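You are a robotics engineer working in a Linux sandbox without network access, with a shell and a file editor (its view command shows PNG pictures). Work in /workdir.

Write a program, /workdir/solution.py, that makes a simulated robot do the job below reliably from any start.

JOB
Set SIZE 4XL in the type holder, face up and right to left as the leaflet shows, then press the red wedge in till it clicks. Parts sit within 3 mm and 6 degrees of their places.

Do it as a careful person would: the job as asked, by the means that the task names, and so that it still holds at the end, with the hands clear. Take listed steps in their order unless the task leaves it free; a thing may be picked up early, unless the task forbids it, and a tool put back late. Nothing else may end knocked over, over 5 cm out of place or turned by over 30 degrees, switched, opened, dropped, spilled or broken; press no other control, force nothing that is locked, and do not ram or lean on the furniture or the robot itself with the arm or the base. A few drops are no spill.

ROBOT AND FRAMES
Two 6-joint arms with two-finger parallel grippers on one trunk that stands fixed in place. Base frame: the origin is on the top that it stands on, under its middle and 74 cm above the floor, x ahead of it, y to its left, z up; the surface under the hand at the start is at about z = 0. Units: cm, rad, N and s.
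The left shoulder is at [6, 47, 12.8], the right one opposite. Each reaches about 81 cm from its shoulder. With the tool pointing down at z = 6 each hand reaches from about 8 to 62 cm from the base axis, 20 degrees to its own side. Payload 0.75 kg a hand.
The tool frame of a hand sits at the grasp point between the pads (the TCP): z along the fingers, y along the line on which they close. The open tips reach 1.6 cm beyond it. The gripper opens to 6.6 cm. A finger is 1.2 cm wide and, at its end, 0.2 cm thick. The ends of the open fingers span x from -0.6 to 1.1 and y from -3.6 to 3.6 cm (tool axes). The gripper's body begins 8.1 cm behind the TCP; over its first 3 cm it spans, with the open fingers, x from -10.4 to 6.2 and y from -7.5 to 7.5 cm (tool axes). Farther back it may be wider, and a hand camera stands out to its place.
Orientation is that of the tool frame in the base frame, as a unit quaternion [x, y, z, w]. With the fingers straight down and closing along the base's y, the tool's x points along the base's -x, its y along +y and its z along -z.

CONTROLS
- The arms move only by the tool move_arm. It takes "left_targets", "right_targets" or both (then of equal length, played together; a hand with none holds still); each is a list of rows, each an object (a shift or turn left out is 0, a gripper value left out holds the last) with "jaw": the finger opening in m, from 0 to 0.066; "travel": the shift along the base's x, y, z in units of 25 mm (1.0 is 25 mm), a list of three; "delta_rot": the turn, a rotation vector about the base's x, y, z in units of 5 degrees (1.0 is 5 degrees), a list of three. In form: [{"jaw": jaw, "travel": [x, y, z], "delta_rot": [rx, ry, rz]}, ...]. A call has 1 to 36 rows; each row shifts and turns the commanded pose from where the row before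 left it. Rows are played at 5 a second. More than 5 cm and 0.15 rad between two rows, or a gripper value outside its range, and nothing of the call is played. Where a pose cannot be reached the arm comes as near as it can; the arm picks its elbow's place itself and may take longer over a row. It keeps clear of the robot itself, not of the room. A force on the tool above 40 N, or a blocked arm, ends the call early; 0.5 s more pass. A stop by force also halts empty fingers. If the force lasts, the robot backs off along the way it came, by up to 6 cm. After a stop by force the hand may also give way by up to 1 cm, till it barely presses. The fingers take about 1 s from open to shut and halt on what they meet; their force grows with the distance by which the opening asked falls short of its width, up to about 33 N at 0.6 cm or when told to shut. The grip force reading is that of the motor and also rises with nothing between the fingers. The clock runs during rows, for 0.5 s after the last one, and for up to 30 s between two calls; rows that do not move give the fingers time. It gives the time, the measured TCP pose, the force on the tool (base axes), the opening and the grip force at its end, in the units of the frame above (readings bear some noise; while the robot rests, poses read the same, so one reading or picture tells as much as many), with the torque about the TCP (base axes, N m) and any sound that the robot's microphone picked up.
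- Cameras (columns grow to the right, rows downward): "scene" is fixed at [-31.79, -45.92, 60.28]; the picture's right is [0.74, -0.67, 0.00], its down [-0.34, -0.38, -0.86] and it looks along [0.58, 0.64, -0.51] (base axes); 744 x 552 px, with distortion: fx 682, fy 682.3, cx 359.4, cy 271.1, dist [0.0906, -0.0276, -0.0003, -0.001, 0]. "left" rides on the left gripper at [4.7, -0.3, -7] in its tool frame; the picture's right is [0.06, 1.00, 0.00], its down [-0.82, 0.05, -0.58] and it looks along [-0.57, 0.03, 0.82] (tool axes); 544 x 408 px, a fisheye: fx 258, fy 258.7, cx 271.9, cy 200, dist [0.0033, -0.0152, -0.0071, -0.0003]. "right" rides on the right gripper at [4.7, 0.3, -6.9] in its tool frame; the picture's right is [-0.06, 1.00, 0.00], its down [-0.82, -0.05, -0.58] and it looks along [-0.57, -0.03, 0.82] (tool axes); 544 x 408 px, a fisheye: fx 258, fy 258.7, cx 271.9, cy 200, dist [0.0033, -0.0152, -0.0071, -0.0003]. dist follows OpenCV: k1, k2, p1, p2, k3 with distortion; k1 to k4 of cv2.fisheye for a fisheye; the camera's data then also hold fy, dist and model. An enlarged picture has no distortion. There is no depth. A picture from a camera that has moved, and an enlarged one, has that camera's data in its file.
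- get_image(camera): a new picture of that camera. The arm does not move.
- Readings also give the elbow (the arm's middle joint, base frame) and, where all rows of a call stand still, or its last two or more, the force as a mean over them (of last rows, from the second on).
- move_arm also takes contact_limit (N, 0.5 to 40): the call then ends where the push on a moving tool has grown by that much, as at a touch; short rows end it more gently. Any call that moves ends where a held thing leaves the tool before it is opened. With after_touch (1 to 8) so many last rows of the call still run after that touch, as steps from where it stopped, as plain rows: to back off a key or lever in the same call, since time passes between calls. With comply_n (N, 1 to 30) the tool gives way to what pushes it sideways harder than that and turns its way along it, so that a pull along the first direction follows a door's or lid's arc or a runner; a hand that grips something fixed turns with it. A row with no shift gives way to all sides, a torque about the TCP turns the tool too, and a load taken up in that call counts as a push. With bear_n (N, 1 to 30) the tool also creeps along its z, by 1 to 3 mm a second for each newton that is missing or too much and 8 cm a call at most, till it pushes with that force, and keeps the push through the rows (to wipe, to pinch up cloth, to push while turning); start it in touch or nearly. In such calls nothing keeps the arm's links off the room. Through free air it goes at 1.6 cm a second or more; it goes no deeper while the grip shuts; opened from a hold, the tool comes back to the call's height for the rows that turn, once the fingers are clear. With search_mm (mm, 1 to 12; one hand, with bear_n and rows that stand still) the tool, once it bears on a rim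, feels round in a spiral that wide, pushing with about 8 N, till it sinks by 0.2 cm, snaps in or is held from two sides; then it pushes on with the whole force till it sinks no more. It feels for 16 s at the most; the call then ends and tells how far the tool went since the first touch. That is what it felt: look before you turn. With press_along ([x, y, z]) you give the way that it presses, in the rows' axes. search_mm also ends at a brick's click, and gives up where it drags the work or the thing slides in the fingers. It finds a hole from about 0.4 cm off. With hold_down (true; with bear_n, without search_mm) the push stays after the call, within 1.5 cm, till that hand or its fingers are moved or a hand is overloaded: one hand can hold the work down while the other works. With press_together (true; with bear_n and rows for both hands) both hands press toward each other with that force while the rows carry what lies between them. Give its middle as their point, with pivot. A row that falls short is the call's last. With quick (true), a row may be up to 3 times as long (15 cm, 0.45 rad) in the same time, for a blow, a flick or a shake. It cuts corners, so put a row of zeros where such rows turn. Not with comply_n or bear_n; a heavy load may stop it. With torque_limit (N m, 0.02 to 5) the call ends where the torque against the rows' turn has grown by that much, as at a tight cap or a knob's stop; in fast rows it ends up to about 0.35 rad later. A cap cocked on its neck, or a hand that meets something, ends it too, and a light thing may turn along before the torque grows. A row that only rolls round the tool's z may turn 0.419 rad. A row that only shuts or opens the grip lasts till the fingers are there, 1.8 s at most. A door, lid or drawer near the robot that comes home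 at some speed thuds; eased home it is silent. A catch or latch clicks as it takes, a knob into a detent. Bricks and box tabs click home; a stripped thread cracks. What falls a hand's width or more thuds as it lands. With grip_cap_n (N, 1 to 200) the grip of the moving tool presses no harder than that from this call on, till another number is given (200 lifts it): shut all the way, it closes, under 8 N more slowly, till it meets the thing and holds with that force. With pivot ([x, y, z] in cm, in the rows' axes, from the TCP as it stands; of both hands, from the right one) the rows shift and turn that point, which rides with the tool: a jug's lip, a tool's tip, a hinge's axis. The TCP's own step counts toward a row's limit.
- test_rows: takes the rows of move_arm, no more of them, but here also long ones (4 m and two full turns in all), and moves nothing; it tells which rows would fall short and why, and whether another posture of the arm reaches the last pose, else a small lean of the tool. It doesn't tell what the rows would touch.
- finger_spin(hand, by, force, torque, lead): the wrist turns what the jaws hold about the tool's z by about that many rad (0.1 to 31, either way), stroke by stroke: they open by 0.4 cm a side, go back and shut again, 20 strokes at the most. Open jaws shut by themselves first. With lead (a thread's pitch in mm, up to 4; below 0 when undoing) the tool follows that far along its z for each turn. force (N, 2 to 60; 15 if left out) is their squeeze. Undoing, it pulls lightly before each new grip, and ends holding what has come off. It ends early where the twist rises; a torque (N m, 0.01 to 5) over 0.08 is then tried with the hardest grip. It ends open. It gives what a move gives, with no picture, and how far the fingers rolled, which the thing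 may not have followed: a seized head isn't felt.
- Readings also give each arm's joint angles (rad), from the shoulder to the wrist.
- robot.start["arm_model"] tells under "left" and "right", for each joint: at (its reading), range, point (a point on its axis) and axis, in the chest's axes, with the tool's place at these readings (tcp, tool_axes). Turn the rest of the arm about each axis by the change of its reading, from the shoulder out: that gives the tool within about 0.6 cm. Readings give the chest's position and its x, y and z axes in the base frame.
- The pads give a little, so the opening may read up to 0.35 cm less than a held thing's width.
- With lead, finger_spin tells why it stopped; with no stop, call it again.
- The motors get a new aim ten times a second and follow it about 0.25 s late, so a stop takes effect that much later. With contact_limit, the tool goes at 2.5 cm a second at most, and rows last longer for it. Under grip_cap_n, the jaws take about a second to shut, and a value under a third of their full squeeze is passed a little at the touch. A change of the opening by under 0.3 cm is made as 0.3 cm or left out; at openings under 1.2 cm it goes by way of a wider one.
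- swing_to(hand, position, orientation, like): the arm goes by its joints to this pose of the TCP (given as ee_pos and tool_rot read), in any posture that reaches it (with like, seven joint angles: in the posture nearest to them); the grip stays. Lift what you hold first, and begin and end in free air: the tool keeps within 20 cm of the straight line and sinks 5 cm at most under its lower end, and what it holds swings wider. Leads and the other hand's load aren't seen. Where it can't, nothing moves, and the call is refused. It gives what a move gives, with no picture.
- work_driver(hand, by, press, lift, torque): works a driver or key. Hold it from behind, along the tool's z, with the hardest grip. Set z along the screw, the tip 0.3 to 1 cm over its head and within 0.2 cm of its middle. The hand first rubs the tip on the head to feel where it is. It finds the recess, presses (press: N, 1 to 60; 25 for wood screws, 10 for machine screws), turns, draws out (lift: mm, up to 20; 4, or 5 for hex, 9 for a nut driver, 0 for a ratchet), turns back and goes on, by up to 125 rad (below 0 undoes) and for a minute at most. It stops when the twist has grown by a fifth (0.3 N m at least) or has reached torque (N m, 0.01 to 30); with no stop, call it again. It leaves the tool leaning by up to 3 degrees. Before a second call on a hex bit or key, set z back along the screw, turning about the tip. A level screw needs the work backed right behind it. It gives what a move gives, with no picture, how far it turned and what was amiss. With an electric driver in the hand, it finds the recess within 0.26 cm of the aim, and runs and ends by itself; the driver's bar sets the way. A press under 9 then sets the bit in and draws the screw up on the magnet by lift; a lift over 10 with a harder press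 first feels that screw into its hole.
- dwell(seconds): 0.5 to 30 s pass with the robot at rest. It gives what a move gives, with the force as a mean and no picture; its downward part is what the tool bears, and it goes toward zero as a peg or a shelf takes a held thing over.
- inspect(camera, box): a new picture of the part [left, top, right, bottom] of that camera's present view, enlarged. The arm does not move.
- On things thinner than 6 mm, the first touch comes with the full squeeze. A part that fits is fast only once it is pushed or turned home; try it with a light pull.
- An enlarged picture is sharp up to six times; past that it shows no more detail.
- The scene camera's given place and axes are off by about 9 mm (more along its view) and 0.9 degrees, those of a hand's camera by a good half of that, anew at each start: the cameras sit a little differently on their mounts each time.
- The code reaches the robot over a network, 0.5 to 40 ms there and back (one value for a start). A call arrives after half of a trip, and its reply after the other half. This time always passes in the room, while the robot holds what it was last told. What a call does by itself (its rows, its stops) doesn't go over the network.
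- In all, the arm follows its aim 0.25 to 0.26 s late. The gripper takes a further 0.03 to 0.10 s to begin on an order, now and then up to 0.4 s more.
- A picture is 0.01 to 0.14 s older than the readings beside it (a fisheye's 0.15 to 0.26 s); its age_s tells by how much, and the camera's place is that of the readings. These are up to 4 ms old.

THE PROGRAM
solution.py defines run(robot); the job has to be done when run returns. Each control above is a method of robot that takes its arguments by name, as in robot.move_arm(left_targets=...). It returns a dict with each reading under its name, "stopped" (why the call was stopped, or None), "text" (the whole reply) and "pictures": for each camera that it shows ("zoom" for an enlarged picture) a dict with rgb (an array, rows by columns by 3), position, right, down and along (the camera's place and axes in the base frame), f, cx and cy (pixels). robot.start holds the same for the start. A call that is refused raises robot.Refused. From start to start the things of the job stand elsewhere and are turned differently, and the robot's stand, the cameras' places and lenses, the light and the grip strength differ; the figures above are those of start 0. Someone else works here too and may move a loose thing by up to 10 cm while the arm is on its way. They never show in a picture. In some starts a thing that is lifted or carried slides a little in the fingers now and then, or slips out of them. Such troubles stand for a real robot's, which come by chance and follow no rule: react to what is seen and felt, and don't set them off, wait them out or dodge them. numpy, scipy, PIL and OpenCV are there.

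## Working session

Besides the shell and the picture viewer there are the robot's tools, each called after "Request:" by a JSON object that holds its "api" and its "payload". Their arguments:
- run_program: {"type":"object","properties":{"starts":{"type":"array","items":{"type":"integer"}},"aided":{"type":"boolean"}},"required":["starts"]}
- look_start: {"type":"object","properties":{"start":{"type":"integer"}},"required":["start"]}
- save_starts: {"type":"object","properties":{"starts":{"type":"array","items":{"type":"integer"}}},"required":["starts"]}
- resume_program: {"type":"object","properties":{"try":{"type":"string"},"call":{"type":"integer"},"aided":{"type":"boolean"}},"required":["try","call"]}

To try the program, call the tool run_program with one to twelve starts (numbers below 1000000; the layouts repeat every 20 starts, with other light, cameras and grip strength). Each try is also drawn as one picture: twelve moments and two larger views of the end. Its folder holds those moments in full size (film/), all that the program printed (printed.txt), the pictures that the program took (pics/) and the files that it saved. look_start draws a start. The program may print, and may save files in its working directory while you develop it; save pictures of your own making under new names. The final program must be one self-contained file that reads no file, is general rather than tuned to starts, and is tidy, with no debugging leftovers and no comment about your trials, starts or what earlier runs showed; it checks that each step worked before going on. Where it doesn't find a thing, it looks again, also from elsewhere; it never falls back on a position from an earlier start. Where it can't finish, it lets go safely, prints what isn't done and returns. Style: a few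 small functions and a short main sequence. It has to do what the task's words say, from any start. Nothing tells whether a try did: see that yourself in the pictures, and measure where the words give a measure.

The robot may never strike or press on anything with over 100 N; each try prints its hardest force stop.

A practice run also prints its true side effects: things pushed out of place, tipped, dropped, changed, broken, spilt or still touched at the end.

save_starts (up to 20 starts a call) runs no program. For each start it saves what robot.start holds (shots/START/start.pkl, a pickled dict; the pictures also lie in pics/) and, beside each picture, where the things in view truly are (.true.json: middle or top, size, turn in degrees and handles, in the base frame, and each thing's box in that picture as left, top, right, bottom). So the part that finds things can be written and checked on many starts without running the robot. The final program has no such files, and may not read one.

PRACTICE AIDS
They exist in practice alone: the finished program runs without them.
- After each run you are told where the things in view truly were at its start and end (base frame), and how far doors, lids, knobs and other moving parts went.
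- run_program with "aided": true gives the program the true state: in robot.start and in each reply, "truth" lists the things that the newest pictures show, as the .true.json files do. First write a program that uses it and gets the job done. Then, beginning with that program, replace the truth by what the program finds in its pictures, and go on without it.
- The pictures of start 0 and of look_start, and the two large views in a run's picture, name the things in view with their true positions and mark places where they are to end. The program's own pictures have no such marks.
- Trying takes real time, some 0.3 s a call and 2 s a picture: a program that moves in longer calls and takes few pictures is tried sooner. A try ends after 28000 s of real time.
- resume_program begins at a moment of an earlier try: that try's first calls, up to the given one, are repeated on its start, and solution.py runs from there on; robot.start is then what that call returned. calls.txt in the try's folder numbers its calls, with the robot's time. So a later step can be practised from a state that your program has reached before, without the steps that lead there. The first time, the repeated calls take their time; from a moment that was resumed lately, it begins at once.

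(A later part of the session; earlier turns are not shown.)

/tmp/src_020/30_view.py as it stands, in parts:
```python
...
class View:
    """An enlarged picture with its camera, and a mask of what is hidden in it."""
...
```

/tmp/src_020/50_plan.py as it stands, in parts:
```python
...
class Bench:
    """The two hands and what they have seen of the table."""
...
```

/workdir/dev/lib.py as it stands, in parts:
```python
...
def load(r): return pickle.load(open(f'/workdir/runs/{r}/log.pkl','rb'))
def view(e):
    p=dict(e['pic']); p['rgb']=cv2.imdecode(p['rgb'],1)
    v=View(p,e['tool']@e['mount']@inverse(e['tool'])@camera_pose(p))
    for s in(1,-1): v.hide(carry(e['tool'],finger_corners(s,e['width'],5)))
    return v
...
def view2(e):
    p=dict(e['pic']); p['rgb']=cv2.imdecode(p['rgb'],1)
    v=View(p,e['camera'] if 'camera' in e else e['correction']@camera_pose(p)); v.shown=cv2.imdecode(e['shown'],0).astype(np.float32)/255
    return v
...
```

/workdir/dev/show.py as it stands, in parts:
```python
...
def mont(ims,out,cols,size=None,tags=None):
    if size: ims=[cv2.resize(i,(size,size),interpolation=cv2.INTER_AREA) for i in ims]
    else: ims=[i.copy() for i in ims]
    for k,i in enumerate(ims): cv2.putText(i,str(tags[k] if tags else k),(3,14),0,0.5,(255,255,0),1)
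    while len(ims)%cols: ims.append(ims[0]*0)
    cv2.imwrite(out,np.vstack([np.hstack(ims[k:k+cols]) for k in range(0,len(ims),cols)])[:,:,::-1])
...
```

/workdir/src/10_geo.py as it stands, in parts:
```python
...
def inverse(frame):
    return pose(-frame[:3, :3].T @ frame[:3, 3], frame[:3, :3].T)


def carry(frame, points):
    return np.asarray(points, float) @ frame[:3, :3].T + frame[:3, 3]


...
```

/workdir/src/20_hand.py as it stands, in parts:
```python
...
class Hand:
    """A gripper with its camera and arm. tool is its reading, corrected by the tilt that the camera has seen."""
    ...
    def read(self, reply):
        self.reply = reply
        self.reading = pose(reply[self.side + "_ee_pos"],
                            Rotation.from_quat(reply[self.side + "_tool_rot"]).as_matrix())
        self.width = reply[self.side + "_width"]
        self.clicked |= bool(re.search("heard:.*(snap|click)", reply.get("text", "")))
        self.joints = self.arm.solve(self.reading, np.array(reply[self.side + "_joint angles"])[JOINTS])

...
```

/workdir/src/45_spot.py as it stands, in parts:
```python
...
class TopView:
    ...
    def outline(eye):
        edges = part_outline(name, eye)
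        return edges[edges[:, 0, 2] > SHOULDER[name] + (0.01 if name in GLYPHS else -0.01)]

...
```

```bash
cd /workdir; cat src/60_work.py dev/debug.py dev/build.sh dev/lib.py
```

```text
# ---------------------------------------------------------------- taking and putting down

OPEN = 2.7


def close_up(hand, name, part, reach):
    return hand.picture(carry(part, middle(name)), (3.2 if name == "wedge" else 2.1) + reach)


def measure(hand, name, part, reach):
    """A part's pose from a close picture, given that it is up to reach off a pose. Returns the picture too."""
    view = close_up(hand, name, part, reach)
    match = refit_part(view, name, part, reach)
    if match.share < 0.55:
        raise Trouble("it is not where it was")
    return match.frame, view


def squared(held):
    """A part's pose in the tool frame, as the closed pads leave it: centred and flat between them."""
    pinched = np.argmax(np.abs(held[1, :3]))
    axis = held[:3, pinched] * np.sign(held[1, pinched])
    held = pose(held[:3, 3], pose(turn=np.cross(axis, (0, 1, 0)))[:3, :3] @ held[:3, :3])
    return pose((0, -carry(held, (0, 0, 1))[1], 0)) @ held


def measure_held(hand, name):
    """Find how the part sits in the fingers; it may have slid or swivelled between the pads."""
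    held = squared(hand.held)
    view = close_up(hand, name, hand.tool @ held, 0.5)
    doubt = np.r_[.3, .3, .3, 0.015 + 0.06 * np.abs(held[1, :3])]
    match = refit_part(view, name, hand.tool @ held, 0.4, doubt)
    if match.share < 0.66:
        guesses = [guess for angle in range(-45, 46, 9)
                   for guess in in_depth(view, hand.tool @ turned(y=angle) @ held, middle(name), 1.1, 0.35)]
        match = max(match, fit_part(view, name, guesses, 1.3, doubt), key=lambda match: match.merit)
    if match.share < 0.5:
        raise Trouble("it does not show in the fingers")
    hand.held = inverse(hand.tool) @ match.frame


def approach(bench, hand, name, part):
    """Bring the open fingers to rest just over a part. Returns its pose and the grip."""
    near, oriented = False, False
    for _ in range(8):
        grip = choose_grip(bench, name, part, [hand])
        grasp = part @ inverse(grip.held)
        over = raised(grasp, carry(part, corners(name))[:, 2].max() + 0.9 - carry(grasp, (0, 0, TIP))[2])
        miss = offset(hand.tool, over)
        if near and (np.abs(miss) < (.2, .2, .35, .05, .05, .05)).all():
            return part, grip
        near = oriented and np.linalg.norm(miss / (5, 5, 5, .3, .3, .3)) < 1
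        if near:
            hand.settle(over, 0.14)
        else:
            bench.travel(hand, raised(over, 2))
        part, view = measure(hand, name, part, 0.5 if near else 2)
        part = hand.level(part) if tilt(part) < 9 else part
        if not oriented:
            view = close_up(hand, name, part, 0)
            part = orient_wedge(view, part) if name == "wedge" and tilt(part) < 9 else best_twin(view, name, part).frame
            oriented = True
    raise Trouble("the fingers could not be brought over it")


def pick(bench, name):
    """Find a part and take it. Returns the hand that holds it."""
    hand, part = bench.find(name)
    taker = choose_grip(bench, name, part, bench.hands).hand
    if taker is not hand:
        hand, part = bench.examine(name, part[:3, 3], [taker])
        if part is None:
            raise Trouble("it is not where it was")
    hand.jaw(OPEN)
    part, grip = approach(bench, hand, name, part)
    hand.move(part @ inverse(grip.held), pace=0.4)
    part, _ = measure(hand, name, part, 0.4)
    miss = offset(hand.tool, part @ inverse(grip.held))
    print('  grasp miss', miss[:3], end='')  # DEBUG
    if abs(miss[2]) > 0.2:
        hand.shift((0, 0, miss[2]), pace=0.2)
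    hand.held = inverse(hand.tool) @ part
    hand.jaw(0)
    if abs(hand.width + 0.12 - np.abs(squared(hand.held)[1, :3]) @ (DEPTH, WIDTH[name], FACE)) > 0.3:
        hand.held = None
        raise Trouble("the fingers did not close on it as they should")
    hand.shift((0, 0, 3), pace=0.7)
    return hand


def release(bench, hand, name):
    bench.note(name, hand.tool @ hand.held)
    hand.held = None
    hand.jaw(hand.width + 1.5)
    hand.shift((0, 0, 3.5), pace=0.6)


def put_down(bench, hand, name, steps):
    """Stand or lay the held part on bare table, where it can be taken in a better grip."""
    bench.survey(choose_rest(bench, hand, name, steps)[:2, 3], [hand])
    part = choose_rest(bench, hand, name, steps)
    bench.travel(hand, raised(part, 6) @ inverse(hand.held))
    with contextlib.suppress(Trouble):
        measure_held(hand, name)
    hand.move(raised(part, 2.2) @ inverse(hand.held), pace=1)
    hand.bear(3)
    release(bench, hand, name)


# ---------------------------------------------------------------- setting the row

HOVER = 2.7    # a height over the seat that is clear of the row


def sight_holder(bench, hand, view, reach):
    """Find the holder anew, as a hand sees it from where it is."""
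    if hand.held is not None:
        view.hide(carry(hand.tool @ hand.held, corners(ROW[len(bench.row)])))
    if reach > 1:
        guesses = [frame @ turned(z=yaw) for frame in in_depth(view, bench.holder, (0, 0, RIM), reach, 0.6)
                   for yaw in (-8, -4, 0, 4, 8)]
        bench.holder = register(view, guesses, holder_outline, LOOSE, reach).frame
    shown = view.shown.copy()
    for name, place in zip(ROW, bench.row):
        view.hide(carry(bench.holder @ place, corners(name)))
    match = register(view, in_depth(view, bench.holder, (0, 0, RIM), 0.3, 0.3), holder_outline,
                     LOOSE if reach > 1 else (.5, .15, .3, .01, .015, .05), 0.3)
    view.shown = shown
    if match.share < 0.55:
        raise Trouble("the holder does not show clearly")
    bench.holder = match.frame


def held_miss(bench, hand, place):
    """How far the held part is past a pose in the holder's frame."""
    return offset(place, inverse(bench.holder) @ hand.tool @ hand.held)


def line_up(bench, hand, name, place):
    """Bring the held part to rest at a pose in the holder's frame; only across the slot is that a close fit."""
    for attempt in range(6):
        if attempt:
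            hand.settle(bench.holder @ place @ inverse(hand.held), (.2, .07, .25))
        else:
            hand.move(bench.holder @ raised(place, 0.5) @ inverse(hand.held), pace=1)
        sight_holder(bench, hand, hand.picture(carry(bench.holder, (0, place[1, 3], RIM)), 6), 0.3)
        measure_held(hand, name)
        miss = held_miss(bench, hand, place)
        if attempt and (np.abs(miss) < np.array([.1, .25, .35, .05, .03, .035]) * (1 + attempt // 3)).all():
            return
    raise Trouble("it could not be lined up with the slot")


def seat_by_touch(bench, hand, name):
    """Slide the held part up to the row and set it on the slot's floor. Returns whether it got there."""
    for searched in (False, True):
        if searched:
            hand.feel_for_hole()
        hand.bear(3, -unit(bench.holder[:3, 1] * (1, 1, 0)))
        hand.bear(12 if name == "wedge" else 4)
        miss = held_miss(bench, hand, seat(name))
        print('  seated', miss[:3], end='')  # DEBUG
        if hand.clicked or miss[2] < (0.45 if searched else 0.33):
            return True
    return False


def insert(bench, hand, name):
    """Lower the held part into the slot, well short of its neighbour, and seat it."""
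    bench.travel(hand, bench.holder @ raised(seat(name), 7) @ inverse(hand.held))
    sight_holder(bench, hand, hand.picture(carry(bench.holder, (0, 0, RIM)), 11), 3)
    bench.holder = hand.level(bench.holder)
    short = max([0] + [place[1, 3] - seat(other)[1, 3] for other, place in zip(ROW, bench.row)][-1:])
    entry = pose((0, short + (0.65 if name == "wedge" else 0.9), 0)) @ seat(name)
    low = raised(entry, 1 if name == "wedge" else 0.25)    # the wedge comes down over the slot's end
    hand.clicked = False
    for _ in range(3):
        line_up(bench, hand, name, raised(entry, HOVER))
        hand.move(bench.holder @ low @ inverse(hand.held), pace=0.25)
        print('  low', held_miss(bench, hand, low)[:3], end='')  # DEBUG
        if held_miss(bench, hand, entry)[2] < 1.5 and seat_by_touch(bench, hand, name):
            return
        hand.shift((0, 0, HOVER - held_miss(bench, hand, entry)[2]), pace=0.6)
    raise Trouble("it would not go into the slot")


def press_home(hand):
    for force in (16, 21, 26):
        if not hand.clicked:
            hand.bear(force)
    if not hand.clicked:
        raise Trouble("it did not click")


def check_row(bench, hand, count):
    """Look at the holder from above and note how many of the row's parts stand in it as they should."""
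    hand, view = bench.look(carry(bench.holder, (0, 0, FLOOR + FACE)), 17, 9.5, [hand, bench.other(hand)])
    if view is None:
        raise Trouble("the holder cannot be looked at")
    sight_holder(bench, hand, view, 3)
    places = (spot_set_part(view, bench.holder, name) for name in ROW[:count])
    print('')  # DEBUG
    bench.row = list(itertools.takewhile(lambda place: place is not None, places))
    print('')  # DEBUG


def set_part(bench, name):
    """Bring a part to its seat, or to a place on the table where no single grip leads there."""
    hand = next((hand for hand in bench.hands if hand.held is not None), None) or pick(bench, name)
    measure_held(hand, name)
    steps = steps_left(bench, hand, name, hand.held, spare=0.4)
    print('\n' + name, hand.side, 'steps', steps, 'tip', carry(inverse(hand.held), (0, 0, TIP)), 'z', inverse(hand.held)[:3, 2], 'cam', hand.held[0, 1].round())  # DEBUG
    if steps:
        put_down(bench, hand, name, steps)
        return
    insert(bench, hand, name)
    if name == "wedge":
        press_home(hand)
    release(bench, hand, name)
    check_row(bench, hand, len(bench.row) + 1)


def recover(bench, name):
    """After a mishap: rise clear, and note where a part that has slipped out will have come down."""
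    for hand in bench.hands:
        with contextlib.suppress(Trouble):
            if hand.held is not None:
                hand.jaw(0)
                if hand.width < 0.4:
                    bench.note(name, hand.tool @ hand.held)
                    hand.held = None
            if hand.held is None:
                hand.jaw(max(hand.width, OPEN))
            hand.shift((0, 0, np.clip(CRUISE - hand.tool[2, 3], 0, 4)), pace=0.7)


def get_ready(bench):
    for hand in bench.hands:
        bench.park(hand)
    for hand in bench.hands:
        for _ in range(4):
            if calibrate(hand) > 0.8:
                break
            hand.shift((-3, 2 * hand.sign, 0))
        hand.jaw(6.6)
    for cell in CELLS:
        bench.survey(cell)
    if bench.holder is None:
        raise Trouble("the holder was not found")


def run(robot):
    bench = Bench(robot)
    get_ready(bench)
    tries = collections.Counter()
    while len(bench.row) < len(ROW) and tries[len(bench.row)] < 8:
        name = ROW[len(bench.row)]
        tries[len(bench.row)] += 1
        try:
            set_part(bench, name)
        except Trouble as trouble:
            print(f"{name}: {trouble}")
            recover(bench, name)
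    for hand in bench.hands:
        bench.park(hand)

# ---- dev hooks
import pickle, time
np.set_printoptions(precision=2, suppress=True, linewidth=200)
LOG = []
_View_init = View.__init__
def _init(self, picture, camera):
    _View_init(self, picture, camera)
    p = dict(picture); p['rgb'] = cv2.imencode('.jpg', p['rgb'], [1, 97, cv2.IMWRITE_JPEG_SAMPLING_FACTOR, cv2.IMWRITE_JPEG_SAMPLING_FACTOR_444])[1]
    self.entry = dict(pic=p, camera=camera, fits=[], view=self, tag='')
    LOG.append(self.entry)
View.__init__ = _init
_register = register
def register(view, guesses, outline, doubt, reach):
    m = _register(view, guesses, outline, doubt, reach); f, q = m[:2]
    view.entry['fits'].append(dict(frame=f, q=q, guess=guesses[len(guesses) // 2], edges=outline(carry(inverse(f), view.eye))))
    return m
_picture = Hand.picture
def _pic(self, point, radius):
    import sys
    v = _picture(self, point, radius)
    v.entry.update(side=self.side, tool=self.tool, reading=self.reading, width=self.width, mount=self.mount,
                   tag=sys._getframe(1).f_code.co_name, clock=self.reply['clock'], point=np.array(point))
    return v
Hand.picture = _pic
_play_rows = Hand.play_rows
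def _pr(self, rows, **o):
    global NOW
    try: _play_rows(self, rows, **o)
    finally: NOW = self.reply['clock']
Hand.play_rows = _pr
NOW = 0
_print = print
def print(*a, **k):
    _print(*a, **k)
    if k.get('end') is None and a and not str(a[0]).startswith(' '): _print(f'      @{NOW:.0f} pic {len(LOG)}')
_run = run
def run(robot):
    try:
        _run(robot)
    finally:
        for e in LOG:
            e['shown'] = cv2.imencode('.png', (e.pop('view').shown * 255).astype(np.uint8))[1]
        pickle.dump(LOG, open('log.pkl', 'wb'))
#!/bin/bash
cd /workdir; cat src/*.py "$@" dev/debug.py > solution.py; python -c "import solution" && python -m pyflakes solution.py 2>/dev/null | head
import sys,pickle,glob,cv2,numpy as np,time
sys.path.insert(0,'/workdir/dev')
from show import mont
np.set_printoptions(precision=2,suppress=True,linewidth=220)
exec(''.join(open(f).read() for f in sorted(glob.glob('/workdir/src/*.py'))))
NAME={'letter s type':'S','letter i type':'I','letter z type':'Z','letter e type':'E','figure four type':'4','letter x type':'X','letter l type':'L','letter t type':'T','letter m type':'M','blank type':'blank','locking wedge':'wedge'}
def load(r): return pickle.load(open(f'/workdir/runs/{r}/log.pkl','rb'))
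def view(e):
    p=dict(e['pic']); p['rgb']=cv2.imdecode(p['rgb'],1)
    v=View(p,e['tool']@e['mount']@inverse(e['tool'])@camera_pose(p))
    for s in(1,-1): v.hide(carry(e['tool'],finger_corners(s,e['width'],5)))
    return v
def draw(v,frame,edges,im=None,col=(255,0,255)):
    im=v.rgb.copy() if im is None else im
    for u in v.pixels(carry(frame,edges[:,0])):
        if np.abs(u).max()<5000: cv2.circle(im,tuple(np.rint(u*8).astype(int)),7,col,-1,cv2.LINE_AA,3)
    return im
def view2(e):
    p=dict(e['pic']); p['rgb']=cv2.imdecode(p['rgb'],1)
    v=View(p,e['camera'] if 'camera' in e else e['correction']@camera_pose(p)); v.shown=cv2.imdecode(e['shown'],0).astype(np.float32)/255
    return v
def overlay(e):
    v=view2(e); im=v.rgb.copy()
    for f,c in zip(e['fits'],[(255,0,255),(0,255,255),(255,255,0),(0,255,0)]*20):
        E=f['edges']; draw(v,f['frame'],E[v.shows(carry(f['frame'],E[:,0]))] if len(E) else E,im,c)
    return im
```

```bash
cd /workdir; cat dev/ls.py dev/ov.py dev/show.py; ls; ls runs | tail -20
```

```text
exec(open('/workdir/dev/lib.py').read())
L=load(sys.argv[1]); a,b=(map(float,sys.argv[2:4]) if len(sys.argv)>2 else (0,1e9))
print(' | '.join(f"{i} {e['side'][0]} {e['tag'][:7]} t{e['clock']:.0f} "+','.join(f"{f['q']*100:.0f}" for f in e['fits'][-3:]) for i,e in enumerate(L) if a<=e['clock']<=b))
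exec(open('/workdir/dev/lib.py').read())
# ov.py run cols size idx...
L=load(sys.argv[1]); idx=[]
for a in sys.argv[4:]:
    idx+=list(range(*map(int,a.split(':')))) if ':' in a else [int(a)]
idx=[i for i in idx if i<len(L)] or range(len(L))
mont([overlay(L[i]) for i in idx],'/workdir/dev/a.png',int(sys.argv[2]),int(sys.argv[3]),[f"{i} {L[i]['tag']} "+' '.join(f"{f['q']:.2f}" for f in L[i]['fits'][:5]) for i in idx])
import sys,pickle,cv2,numpy as np
def mont(ims,out,cols,size=None,tags=None):
    if size: ims=[cv2.resize(i,(size,size),interpolation=cv2.INTER_AREA) for i in ims]
    else: ims=[i.copy() for i in ims]
    for k,i in enumerate(ims): cv2.putText(i,str(tags[k] if tags else k),(3,14),0,0.5,(255,255,0),1)
    while len(ims)%cols: ims.append(ims[0]*0)
    cv2.imwrite(out,np.vstack([np.hstack(ims[k:k+cols]) for k in range(0,len(ims),cols)])[:,:,::-1])
def load(r): return pickle.load(open(f'runs/{r}/log.pkl','rb'))
dev
pics
runs
shots
solution.py
src
start0
012_start15
012_start16
012_start18
012_start5
012_start6
012_start8
013_start0
014_start0
015_start0
016_start0
017_start0
018_start0
019_start0
019_start3
020_start0
020_start15
020_start5
020_start8
021_start8
022_start8
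```

View /workdir/start0/pics/000_scene.png

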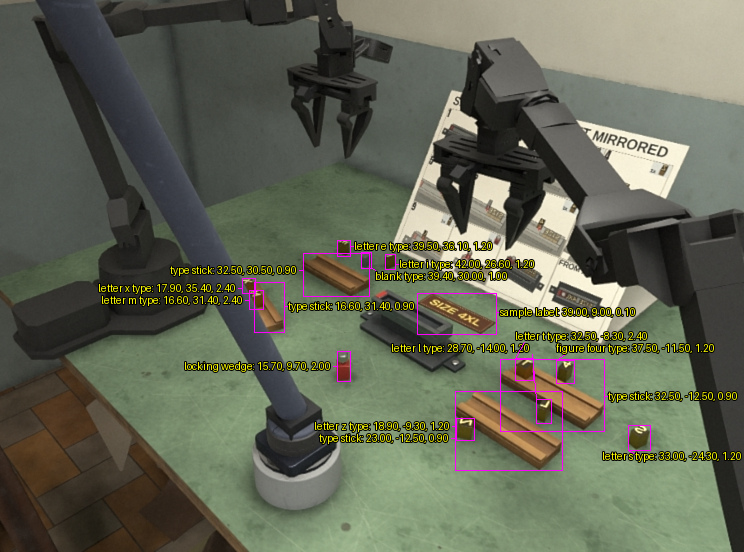

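```bash
cd /workdir; cat > dev/debug.py <<'EOF'

# ---- dev hooks
import pickle, sys
np.set_printoptions(precision=2, suppress=True, linewidth=200)
LOG = []
_View_init = View.__init__
def _init(self, picture, camera):
    _View_init(self, picture, camera)
    p = dict(picture); p['rgb'] = cv2.imencode('.jpg', p['rgb'], [1, 95, cv2.IMWRITE_JPEG_SAMPLING_FACTOR, cv2.IMWRITE_JPEG_SAMPLING_FACTOR_444])[1]
    self.entry = dict(pic=p, camera=camera, fits=[], tag='')
    LOG.append(self.entry)
    if len(LOG) % 40 == 0: _dump()
View.__init__ = _init
def _mask(view):
    view.entry['shown'] = cv2.imencode('.png', (view.shown * 255).astype(np.uint8))[1]
_register = register
def register(view, guesses, outline, doubt, reach):
    m = _register(view, guesses, outline, doubt, reach); f, q = m[:2]
    view.entry['fits'].append(dict(frame=f, q=q, guess=guesses[len(guesses) // 2], edges=outline(carry(inverse(f), view.eye)).astype(np.float32)))
    _mask(view)
    return m
_picture = Hand.picture
def _pic(self, point, radius):
    v = _picture(self, point, radius)
    f = sys._getframe(1)
    while f.f_code.co_name in ('close_up', 'look'): f = f.f_back
    v.entry.update(side=self.side, tool=self.tool, reading=self.reading, width=self.width, mount=self.mount, held=self.held,
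                   tag=f.f_code.co_name, clock=self.reply['clock'], point=np.array(point), row=list(BENCH[0].row) if BENCH else [],
                   holder=BENCH[0].holder if BENCH else None)
    _mask(v)
    return v
Hand.picture = _pic
BENCH = []
_Bench_init = Bench.__init__
def _binit(self, robot):
    _Bench_init(self, robot); BENCH.append(self)
Bench.__init__ = _binit
_play_rows = Hand.play_rows
def _pr(self, rows, **o):
    global NOW
    try: _play_rows(self, rows, **o)
    finally: NOW = self.reply['clock']
Hand.play_rows = _pr
NOW = 0
_print = print
def print(*a, **k):
    _print(*a, **k)
    if k.get('end') is None and a and str(a[0]).strip(): _print(f'      @{NOW:.0f} pic {len(LOG)}')
def _dump():
    with open('log.pkl', 'wb') as f: pickle.dump(LOG, f)
_run = run
def run(robot):
    try:
        _run(robot)
    finally:
        _dump()
EOF
cat runs/020_start5/printed.txt | cut -c1-260 | head -70; python dev/ls.py 020_start5 | cut -c1-3000 | tr '|' '\n' | grep -n look | head -40 | tr '\n' ' '
```

```text
  grasp miss [ 0.04 -0.12 -0.09]
S right steps 0 tip [0.   0.15 1.43] z [ 0. -0. -1.] cam -1.0
      @120 pic 24
  low [ 0.03 -0.17 -0.09]  seated [ 0.11  0.06 -0.02]
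      @149 pic 30
 S 0.99 [-0.   -0.04 -0.05]
      @149 pic 30
  grasp miss [-0.02  0.    0.07]
I left steps 0 tip [-0.01  0.14  1.29] z [ 0.   -0.33 -0.94] cam 1.0
      @180 pic 37
  low [-0.05  0.01  0.05]  seated [-0.01 -0.4  -0.2 ]
      @220 pic 45
 S 1.00 [-0.05 -0.02 -0.09] I 1.00 [-0.01  0.03 -0.01]
      @220 pic 45
  grasp miss [-0.11  0.04 -0.43]
Z right steps 0 tip [0.   0.08 0.94] z [ 0. -0. -1.] cam -1.0
      @252 pic 51
  low [-0.06 -0.01  0.04]  seated [ 0.01 -0.08 -0.01]
      @290 pic 57
 S 0.99 [-0.   -0.04 -0.04] I 1.00 [ 0.05 -0.05 -0.07] Z 0.99 [-0.01 -0.06 -0.05]
      @290 pic 57
  grasp miss [ 0.   -0.04  0.11]
E left steps 0 tip [ 0.02 -0.01  1.47] z [-0.   -0.36 -0.93] cam -1.0
      @315 pic 63
E: stopped in row 5 (left hand): the held thing left the tool; the commanded pose is now the measured one
      @317 pic 63
  grasp miss [0.05 0.05 0.18]
E left steps 2 tip [0.01 0.4  1.11] z [-0.  1.  0.] cam 0.0
      @348 pic 70
E: the fingers could not be brought over it
      @454 pic 82
E: it is not where it was
      @483 pic 86
  grasp miss [ 0.02  0.03 -0.14]
E left steps 1 tip [-0.    0.01  1.03] z [-0.    0.78 -0.62] cam -1.0
      @517 pic 94
  grasp miss [0.03 0.02 0.01]
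E left steps 0 tip [-0.01  0.01  1.33] z [-0.   -0.34 -0.94] cam 1.0
      @570 pic 102
  low [-0.07  0.1   0.2 ]  seated [ 0.02 -0.41 -0.05]
      @606 pic 110
 S 1.00 [-0.04 -0.03 -0.1 ] I 1.00 [ 0.01  0.02 -0.01] Z 0.79 [-0.21  0.19  0.07] E 1.00 [ 0.02  0.03 -0.02]
      @606 pic 110
  grasp miss [ 0.02 -0.13 -0.03]
blank left steps 2 tip [0.02 0.25 0.98] z [ 0.  1. -0.] cam -0.0
      @639 pic 118
  grasp miss [ 0.12 -0.02 -0.21]
blank left steps 2 tip [ 0.01 -0.27  0.98] z [ 0.   -1.    0.05] cam 0.0
      @702 pic 128
  grasp miss [ 0.12 -0.01 -0.14]
blank left steps 2 tip [ 0.01 -0.08  1.07] z [-0.   -1.    0.05] cam 0.0
      @749 pic 137
blank: the fingers could not be brought over it
      @859 pic 149
blank: the fingers could not be brought over it
      @959 pic 159
blank: the fingers could not be brought over it
      @1030 pic 169
  grasp miss [ 0.01 -0.12 -0.12]
blank left steps 2 tip [ 0.   -0.29  0.82] z [-0. -1. -0.] cam -0.0
      @1070 pic 176
  grasp miss [ 0.02  0.06 -0.03]
blank left steps 0 tip [0.02 0.42 1.13] z [-0.   -0.36 -0.93] cam -1.0
      @1136 pic 186
  low [-0.11 -0.02  0.09]  seated [ 0.04 -0.31 -0.42]
      @1176 pic 194
 S 1.00 [-0.01  0.17  0.01] I 1.00 [0.03 0.18 0.04] Z 0.99 [ 0.05  0.17 -0.06] E 0.99 [ 0.06  0.18 -0.05] blank 0.95 [0.09 0.15 0.1 ]
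      @1176 pic 194
  grasp miss [0.18 0.07 0.07]
4 right steps 0 tip [-0.   -0.07  1.24] z [-0.01  0.   -1.  ] cam 1.0
3: 2 l look t20 92  4: 3 r look t28   5: 4 r look t32   6: 5 r look t35   7: 6 r look t39   8: 7 r look t44   9: 8 r look t50   10: 9 r look t56   11: 10 r look t61   12: 11 l look t70   13: 12 l look t73   14: 13 l look t77   15: 14 l look t80   16: 15 l look t85   17: 16 l look t92   18: 17 r look t101 92,99,91  30: 29 r look t149 94,93,99  31: 30 l look t160 98,97  45: 44 l look t220 93,100,100  46: 45 r look t232 91,91  57: 56 r look t290 99,100,99  58: 57 l look t300 96,95,76  64: 63 l look t324 78,84,74  71: 70 l look t353   73: 72 l look t380 100,100,100  83: 82 l look t465 89,85,84  87: 86 l look t493 99,100,95  95: 94 l look t525   97: 96 l look t549 94,94,80  110: 109 l look t606 100,79,100  111: 110 l look t612 72,91,91  119: 118 l look t644   121: 120 l look t671 58,100,100  129: 128 l look t705   
```

```bash
cd /workdir; export OMP_NUM_THREADS=1; cat > /tmp/v.py <<'EOF'
exec(open('/workdir/dev/lib.py').read())
L=load('020_start5')
idx=[110,111,112,114,116,117,121,122,124,177,179,185]
mont([view2(L[i]).rgb for i in idx],'/workdir/dev/a.png',4,380,[f"{i} {L[i]['tag']}" for i in idx])
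EOF
python /tmp/v.py
```

```text
(no output)
```

View /workdir/dev/a.png

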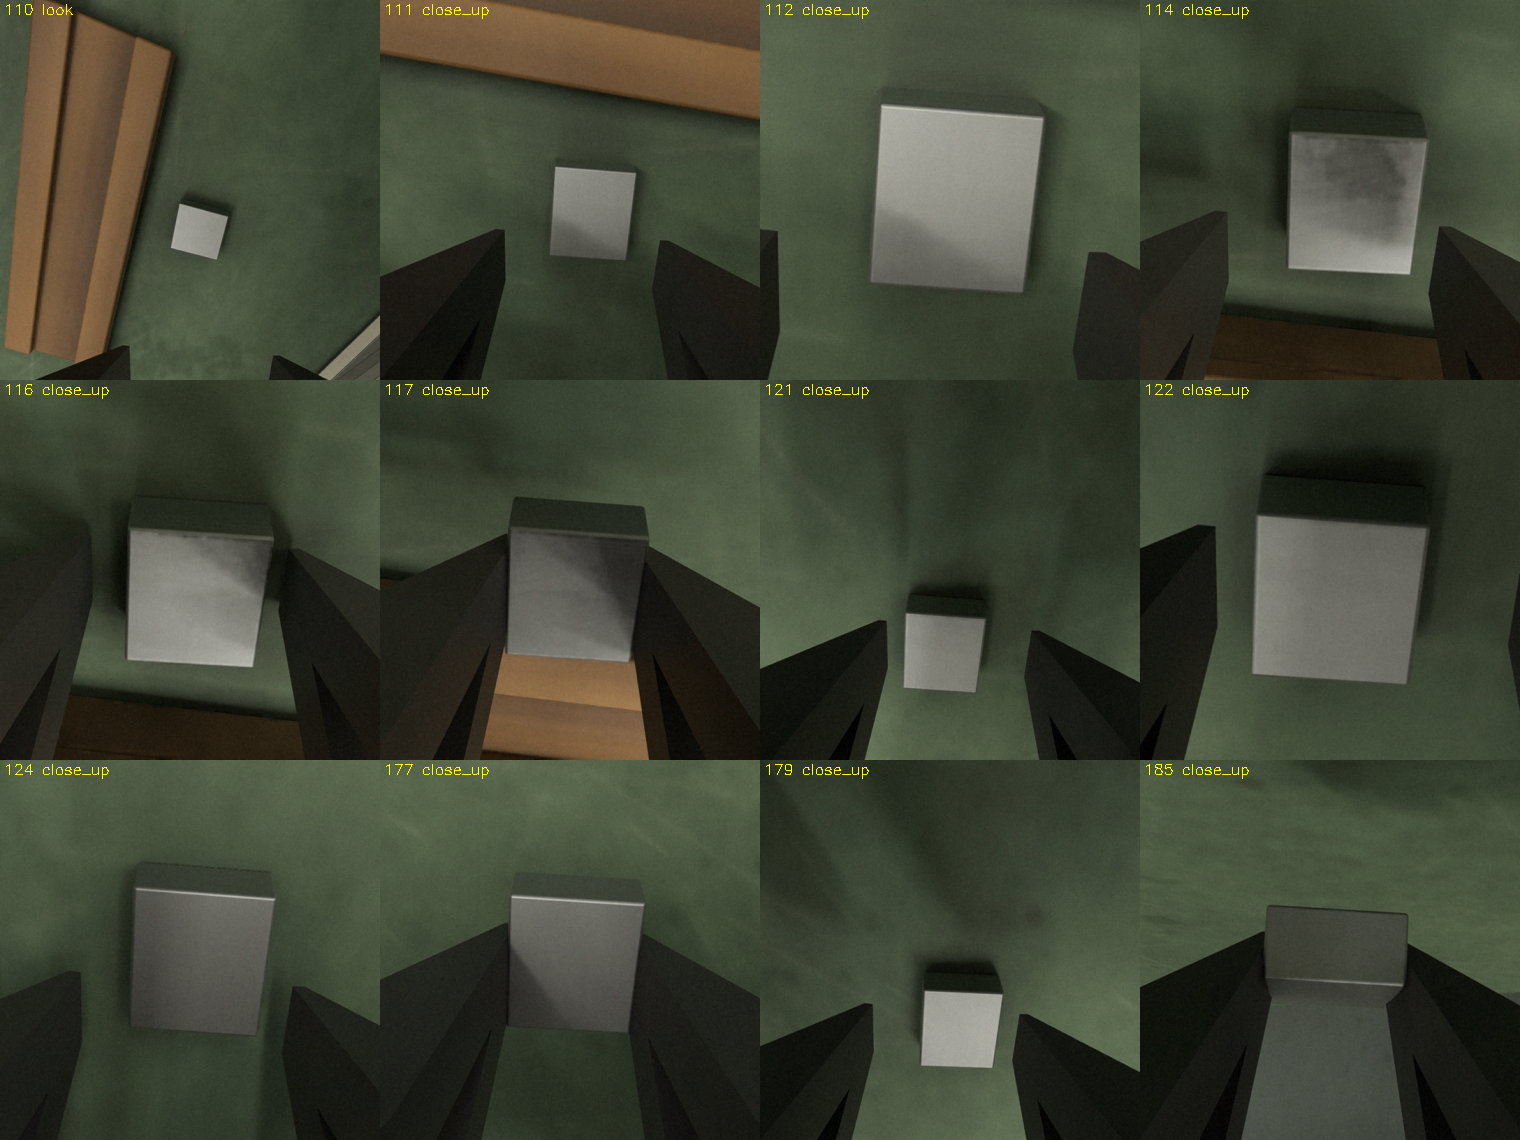

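```bash
cd /workdir; export OMP_NUM_THREADS=1; cat > /tmp/v.py <<'EOF'
exec(open('/workdir/dev/lib.py').read())
L=load('020_start5')
ims=[]
for i in [112,116,122,185]:
    im=view2(L[i]).rgb; h=im.shape[0]; print(im.shape)
    c=im[int(h*.18):int(h*.86),int(h*.18):int(h*.86)]
    ims.append(np.clip((c/255.)**0.6*300,0,255).astype(np.uint8))
mont(ims,'/workdir/dev/a.png',2,640)
EOF
python /tmp/v.py; python - <<'EOF'
import json,glob
for s in (5,0):
    for f in sorted(glob.glob(f'/workdir/shots/{s}/**/*scene*.true.json',recursive=True)):
        d=json.load(open(f))
        for t in (d if isinstance(d,list) else d.get('things',d)):
            if 'blank' in str(t): print(s,t)
EOF
```

```text
(544, 544, 3)
(544, 544, 3)
(544, 544, 3)
(544, 544, 3)
5 {'name': 'blank type', 'centre': [30.2, 18.1, 0.5], 'size': [1.0, 1.8, 2.0], 'yaw': -159.0, 'tilt': 90, 'foot_top_z': [0.0, 1.0], 'box': [309, 268, 324, 279]}
0 {'name': 'blank type', 'centre': [39.4, 30.0, 1.0], 'size': [1.0, 1.8, 2.0], 'yaw': 103.0, 'tilt': 0, 'foot_top_z': [0.0, 2.0], 'box': [361, 252, 371, 268]}
```

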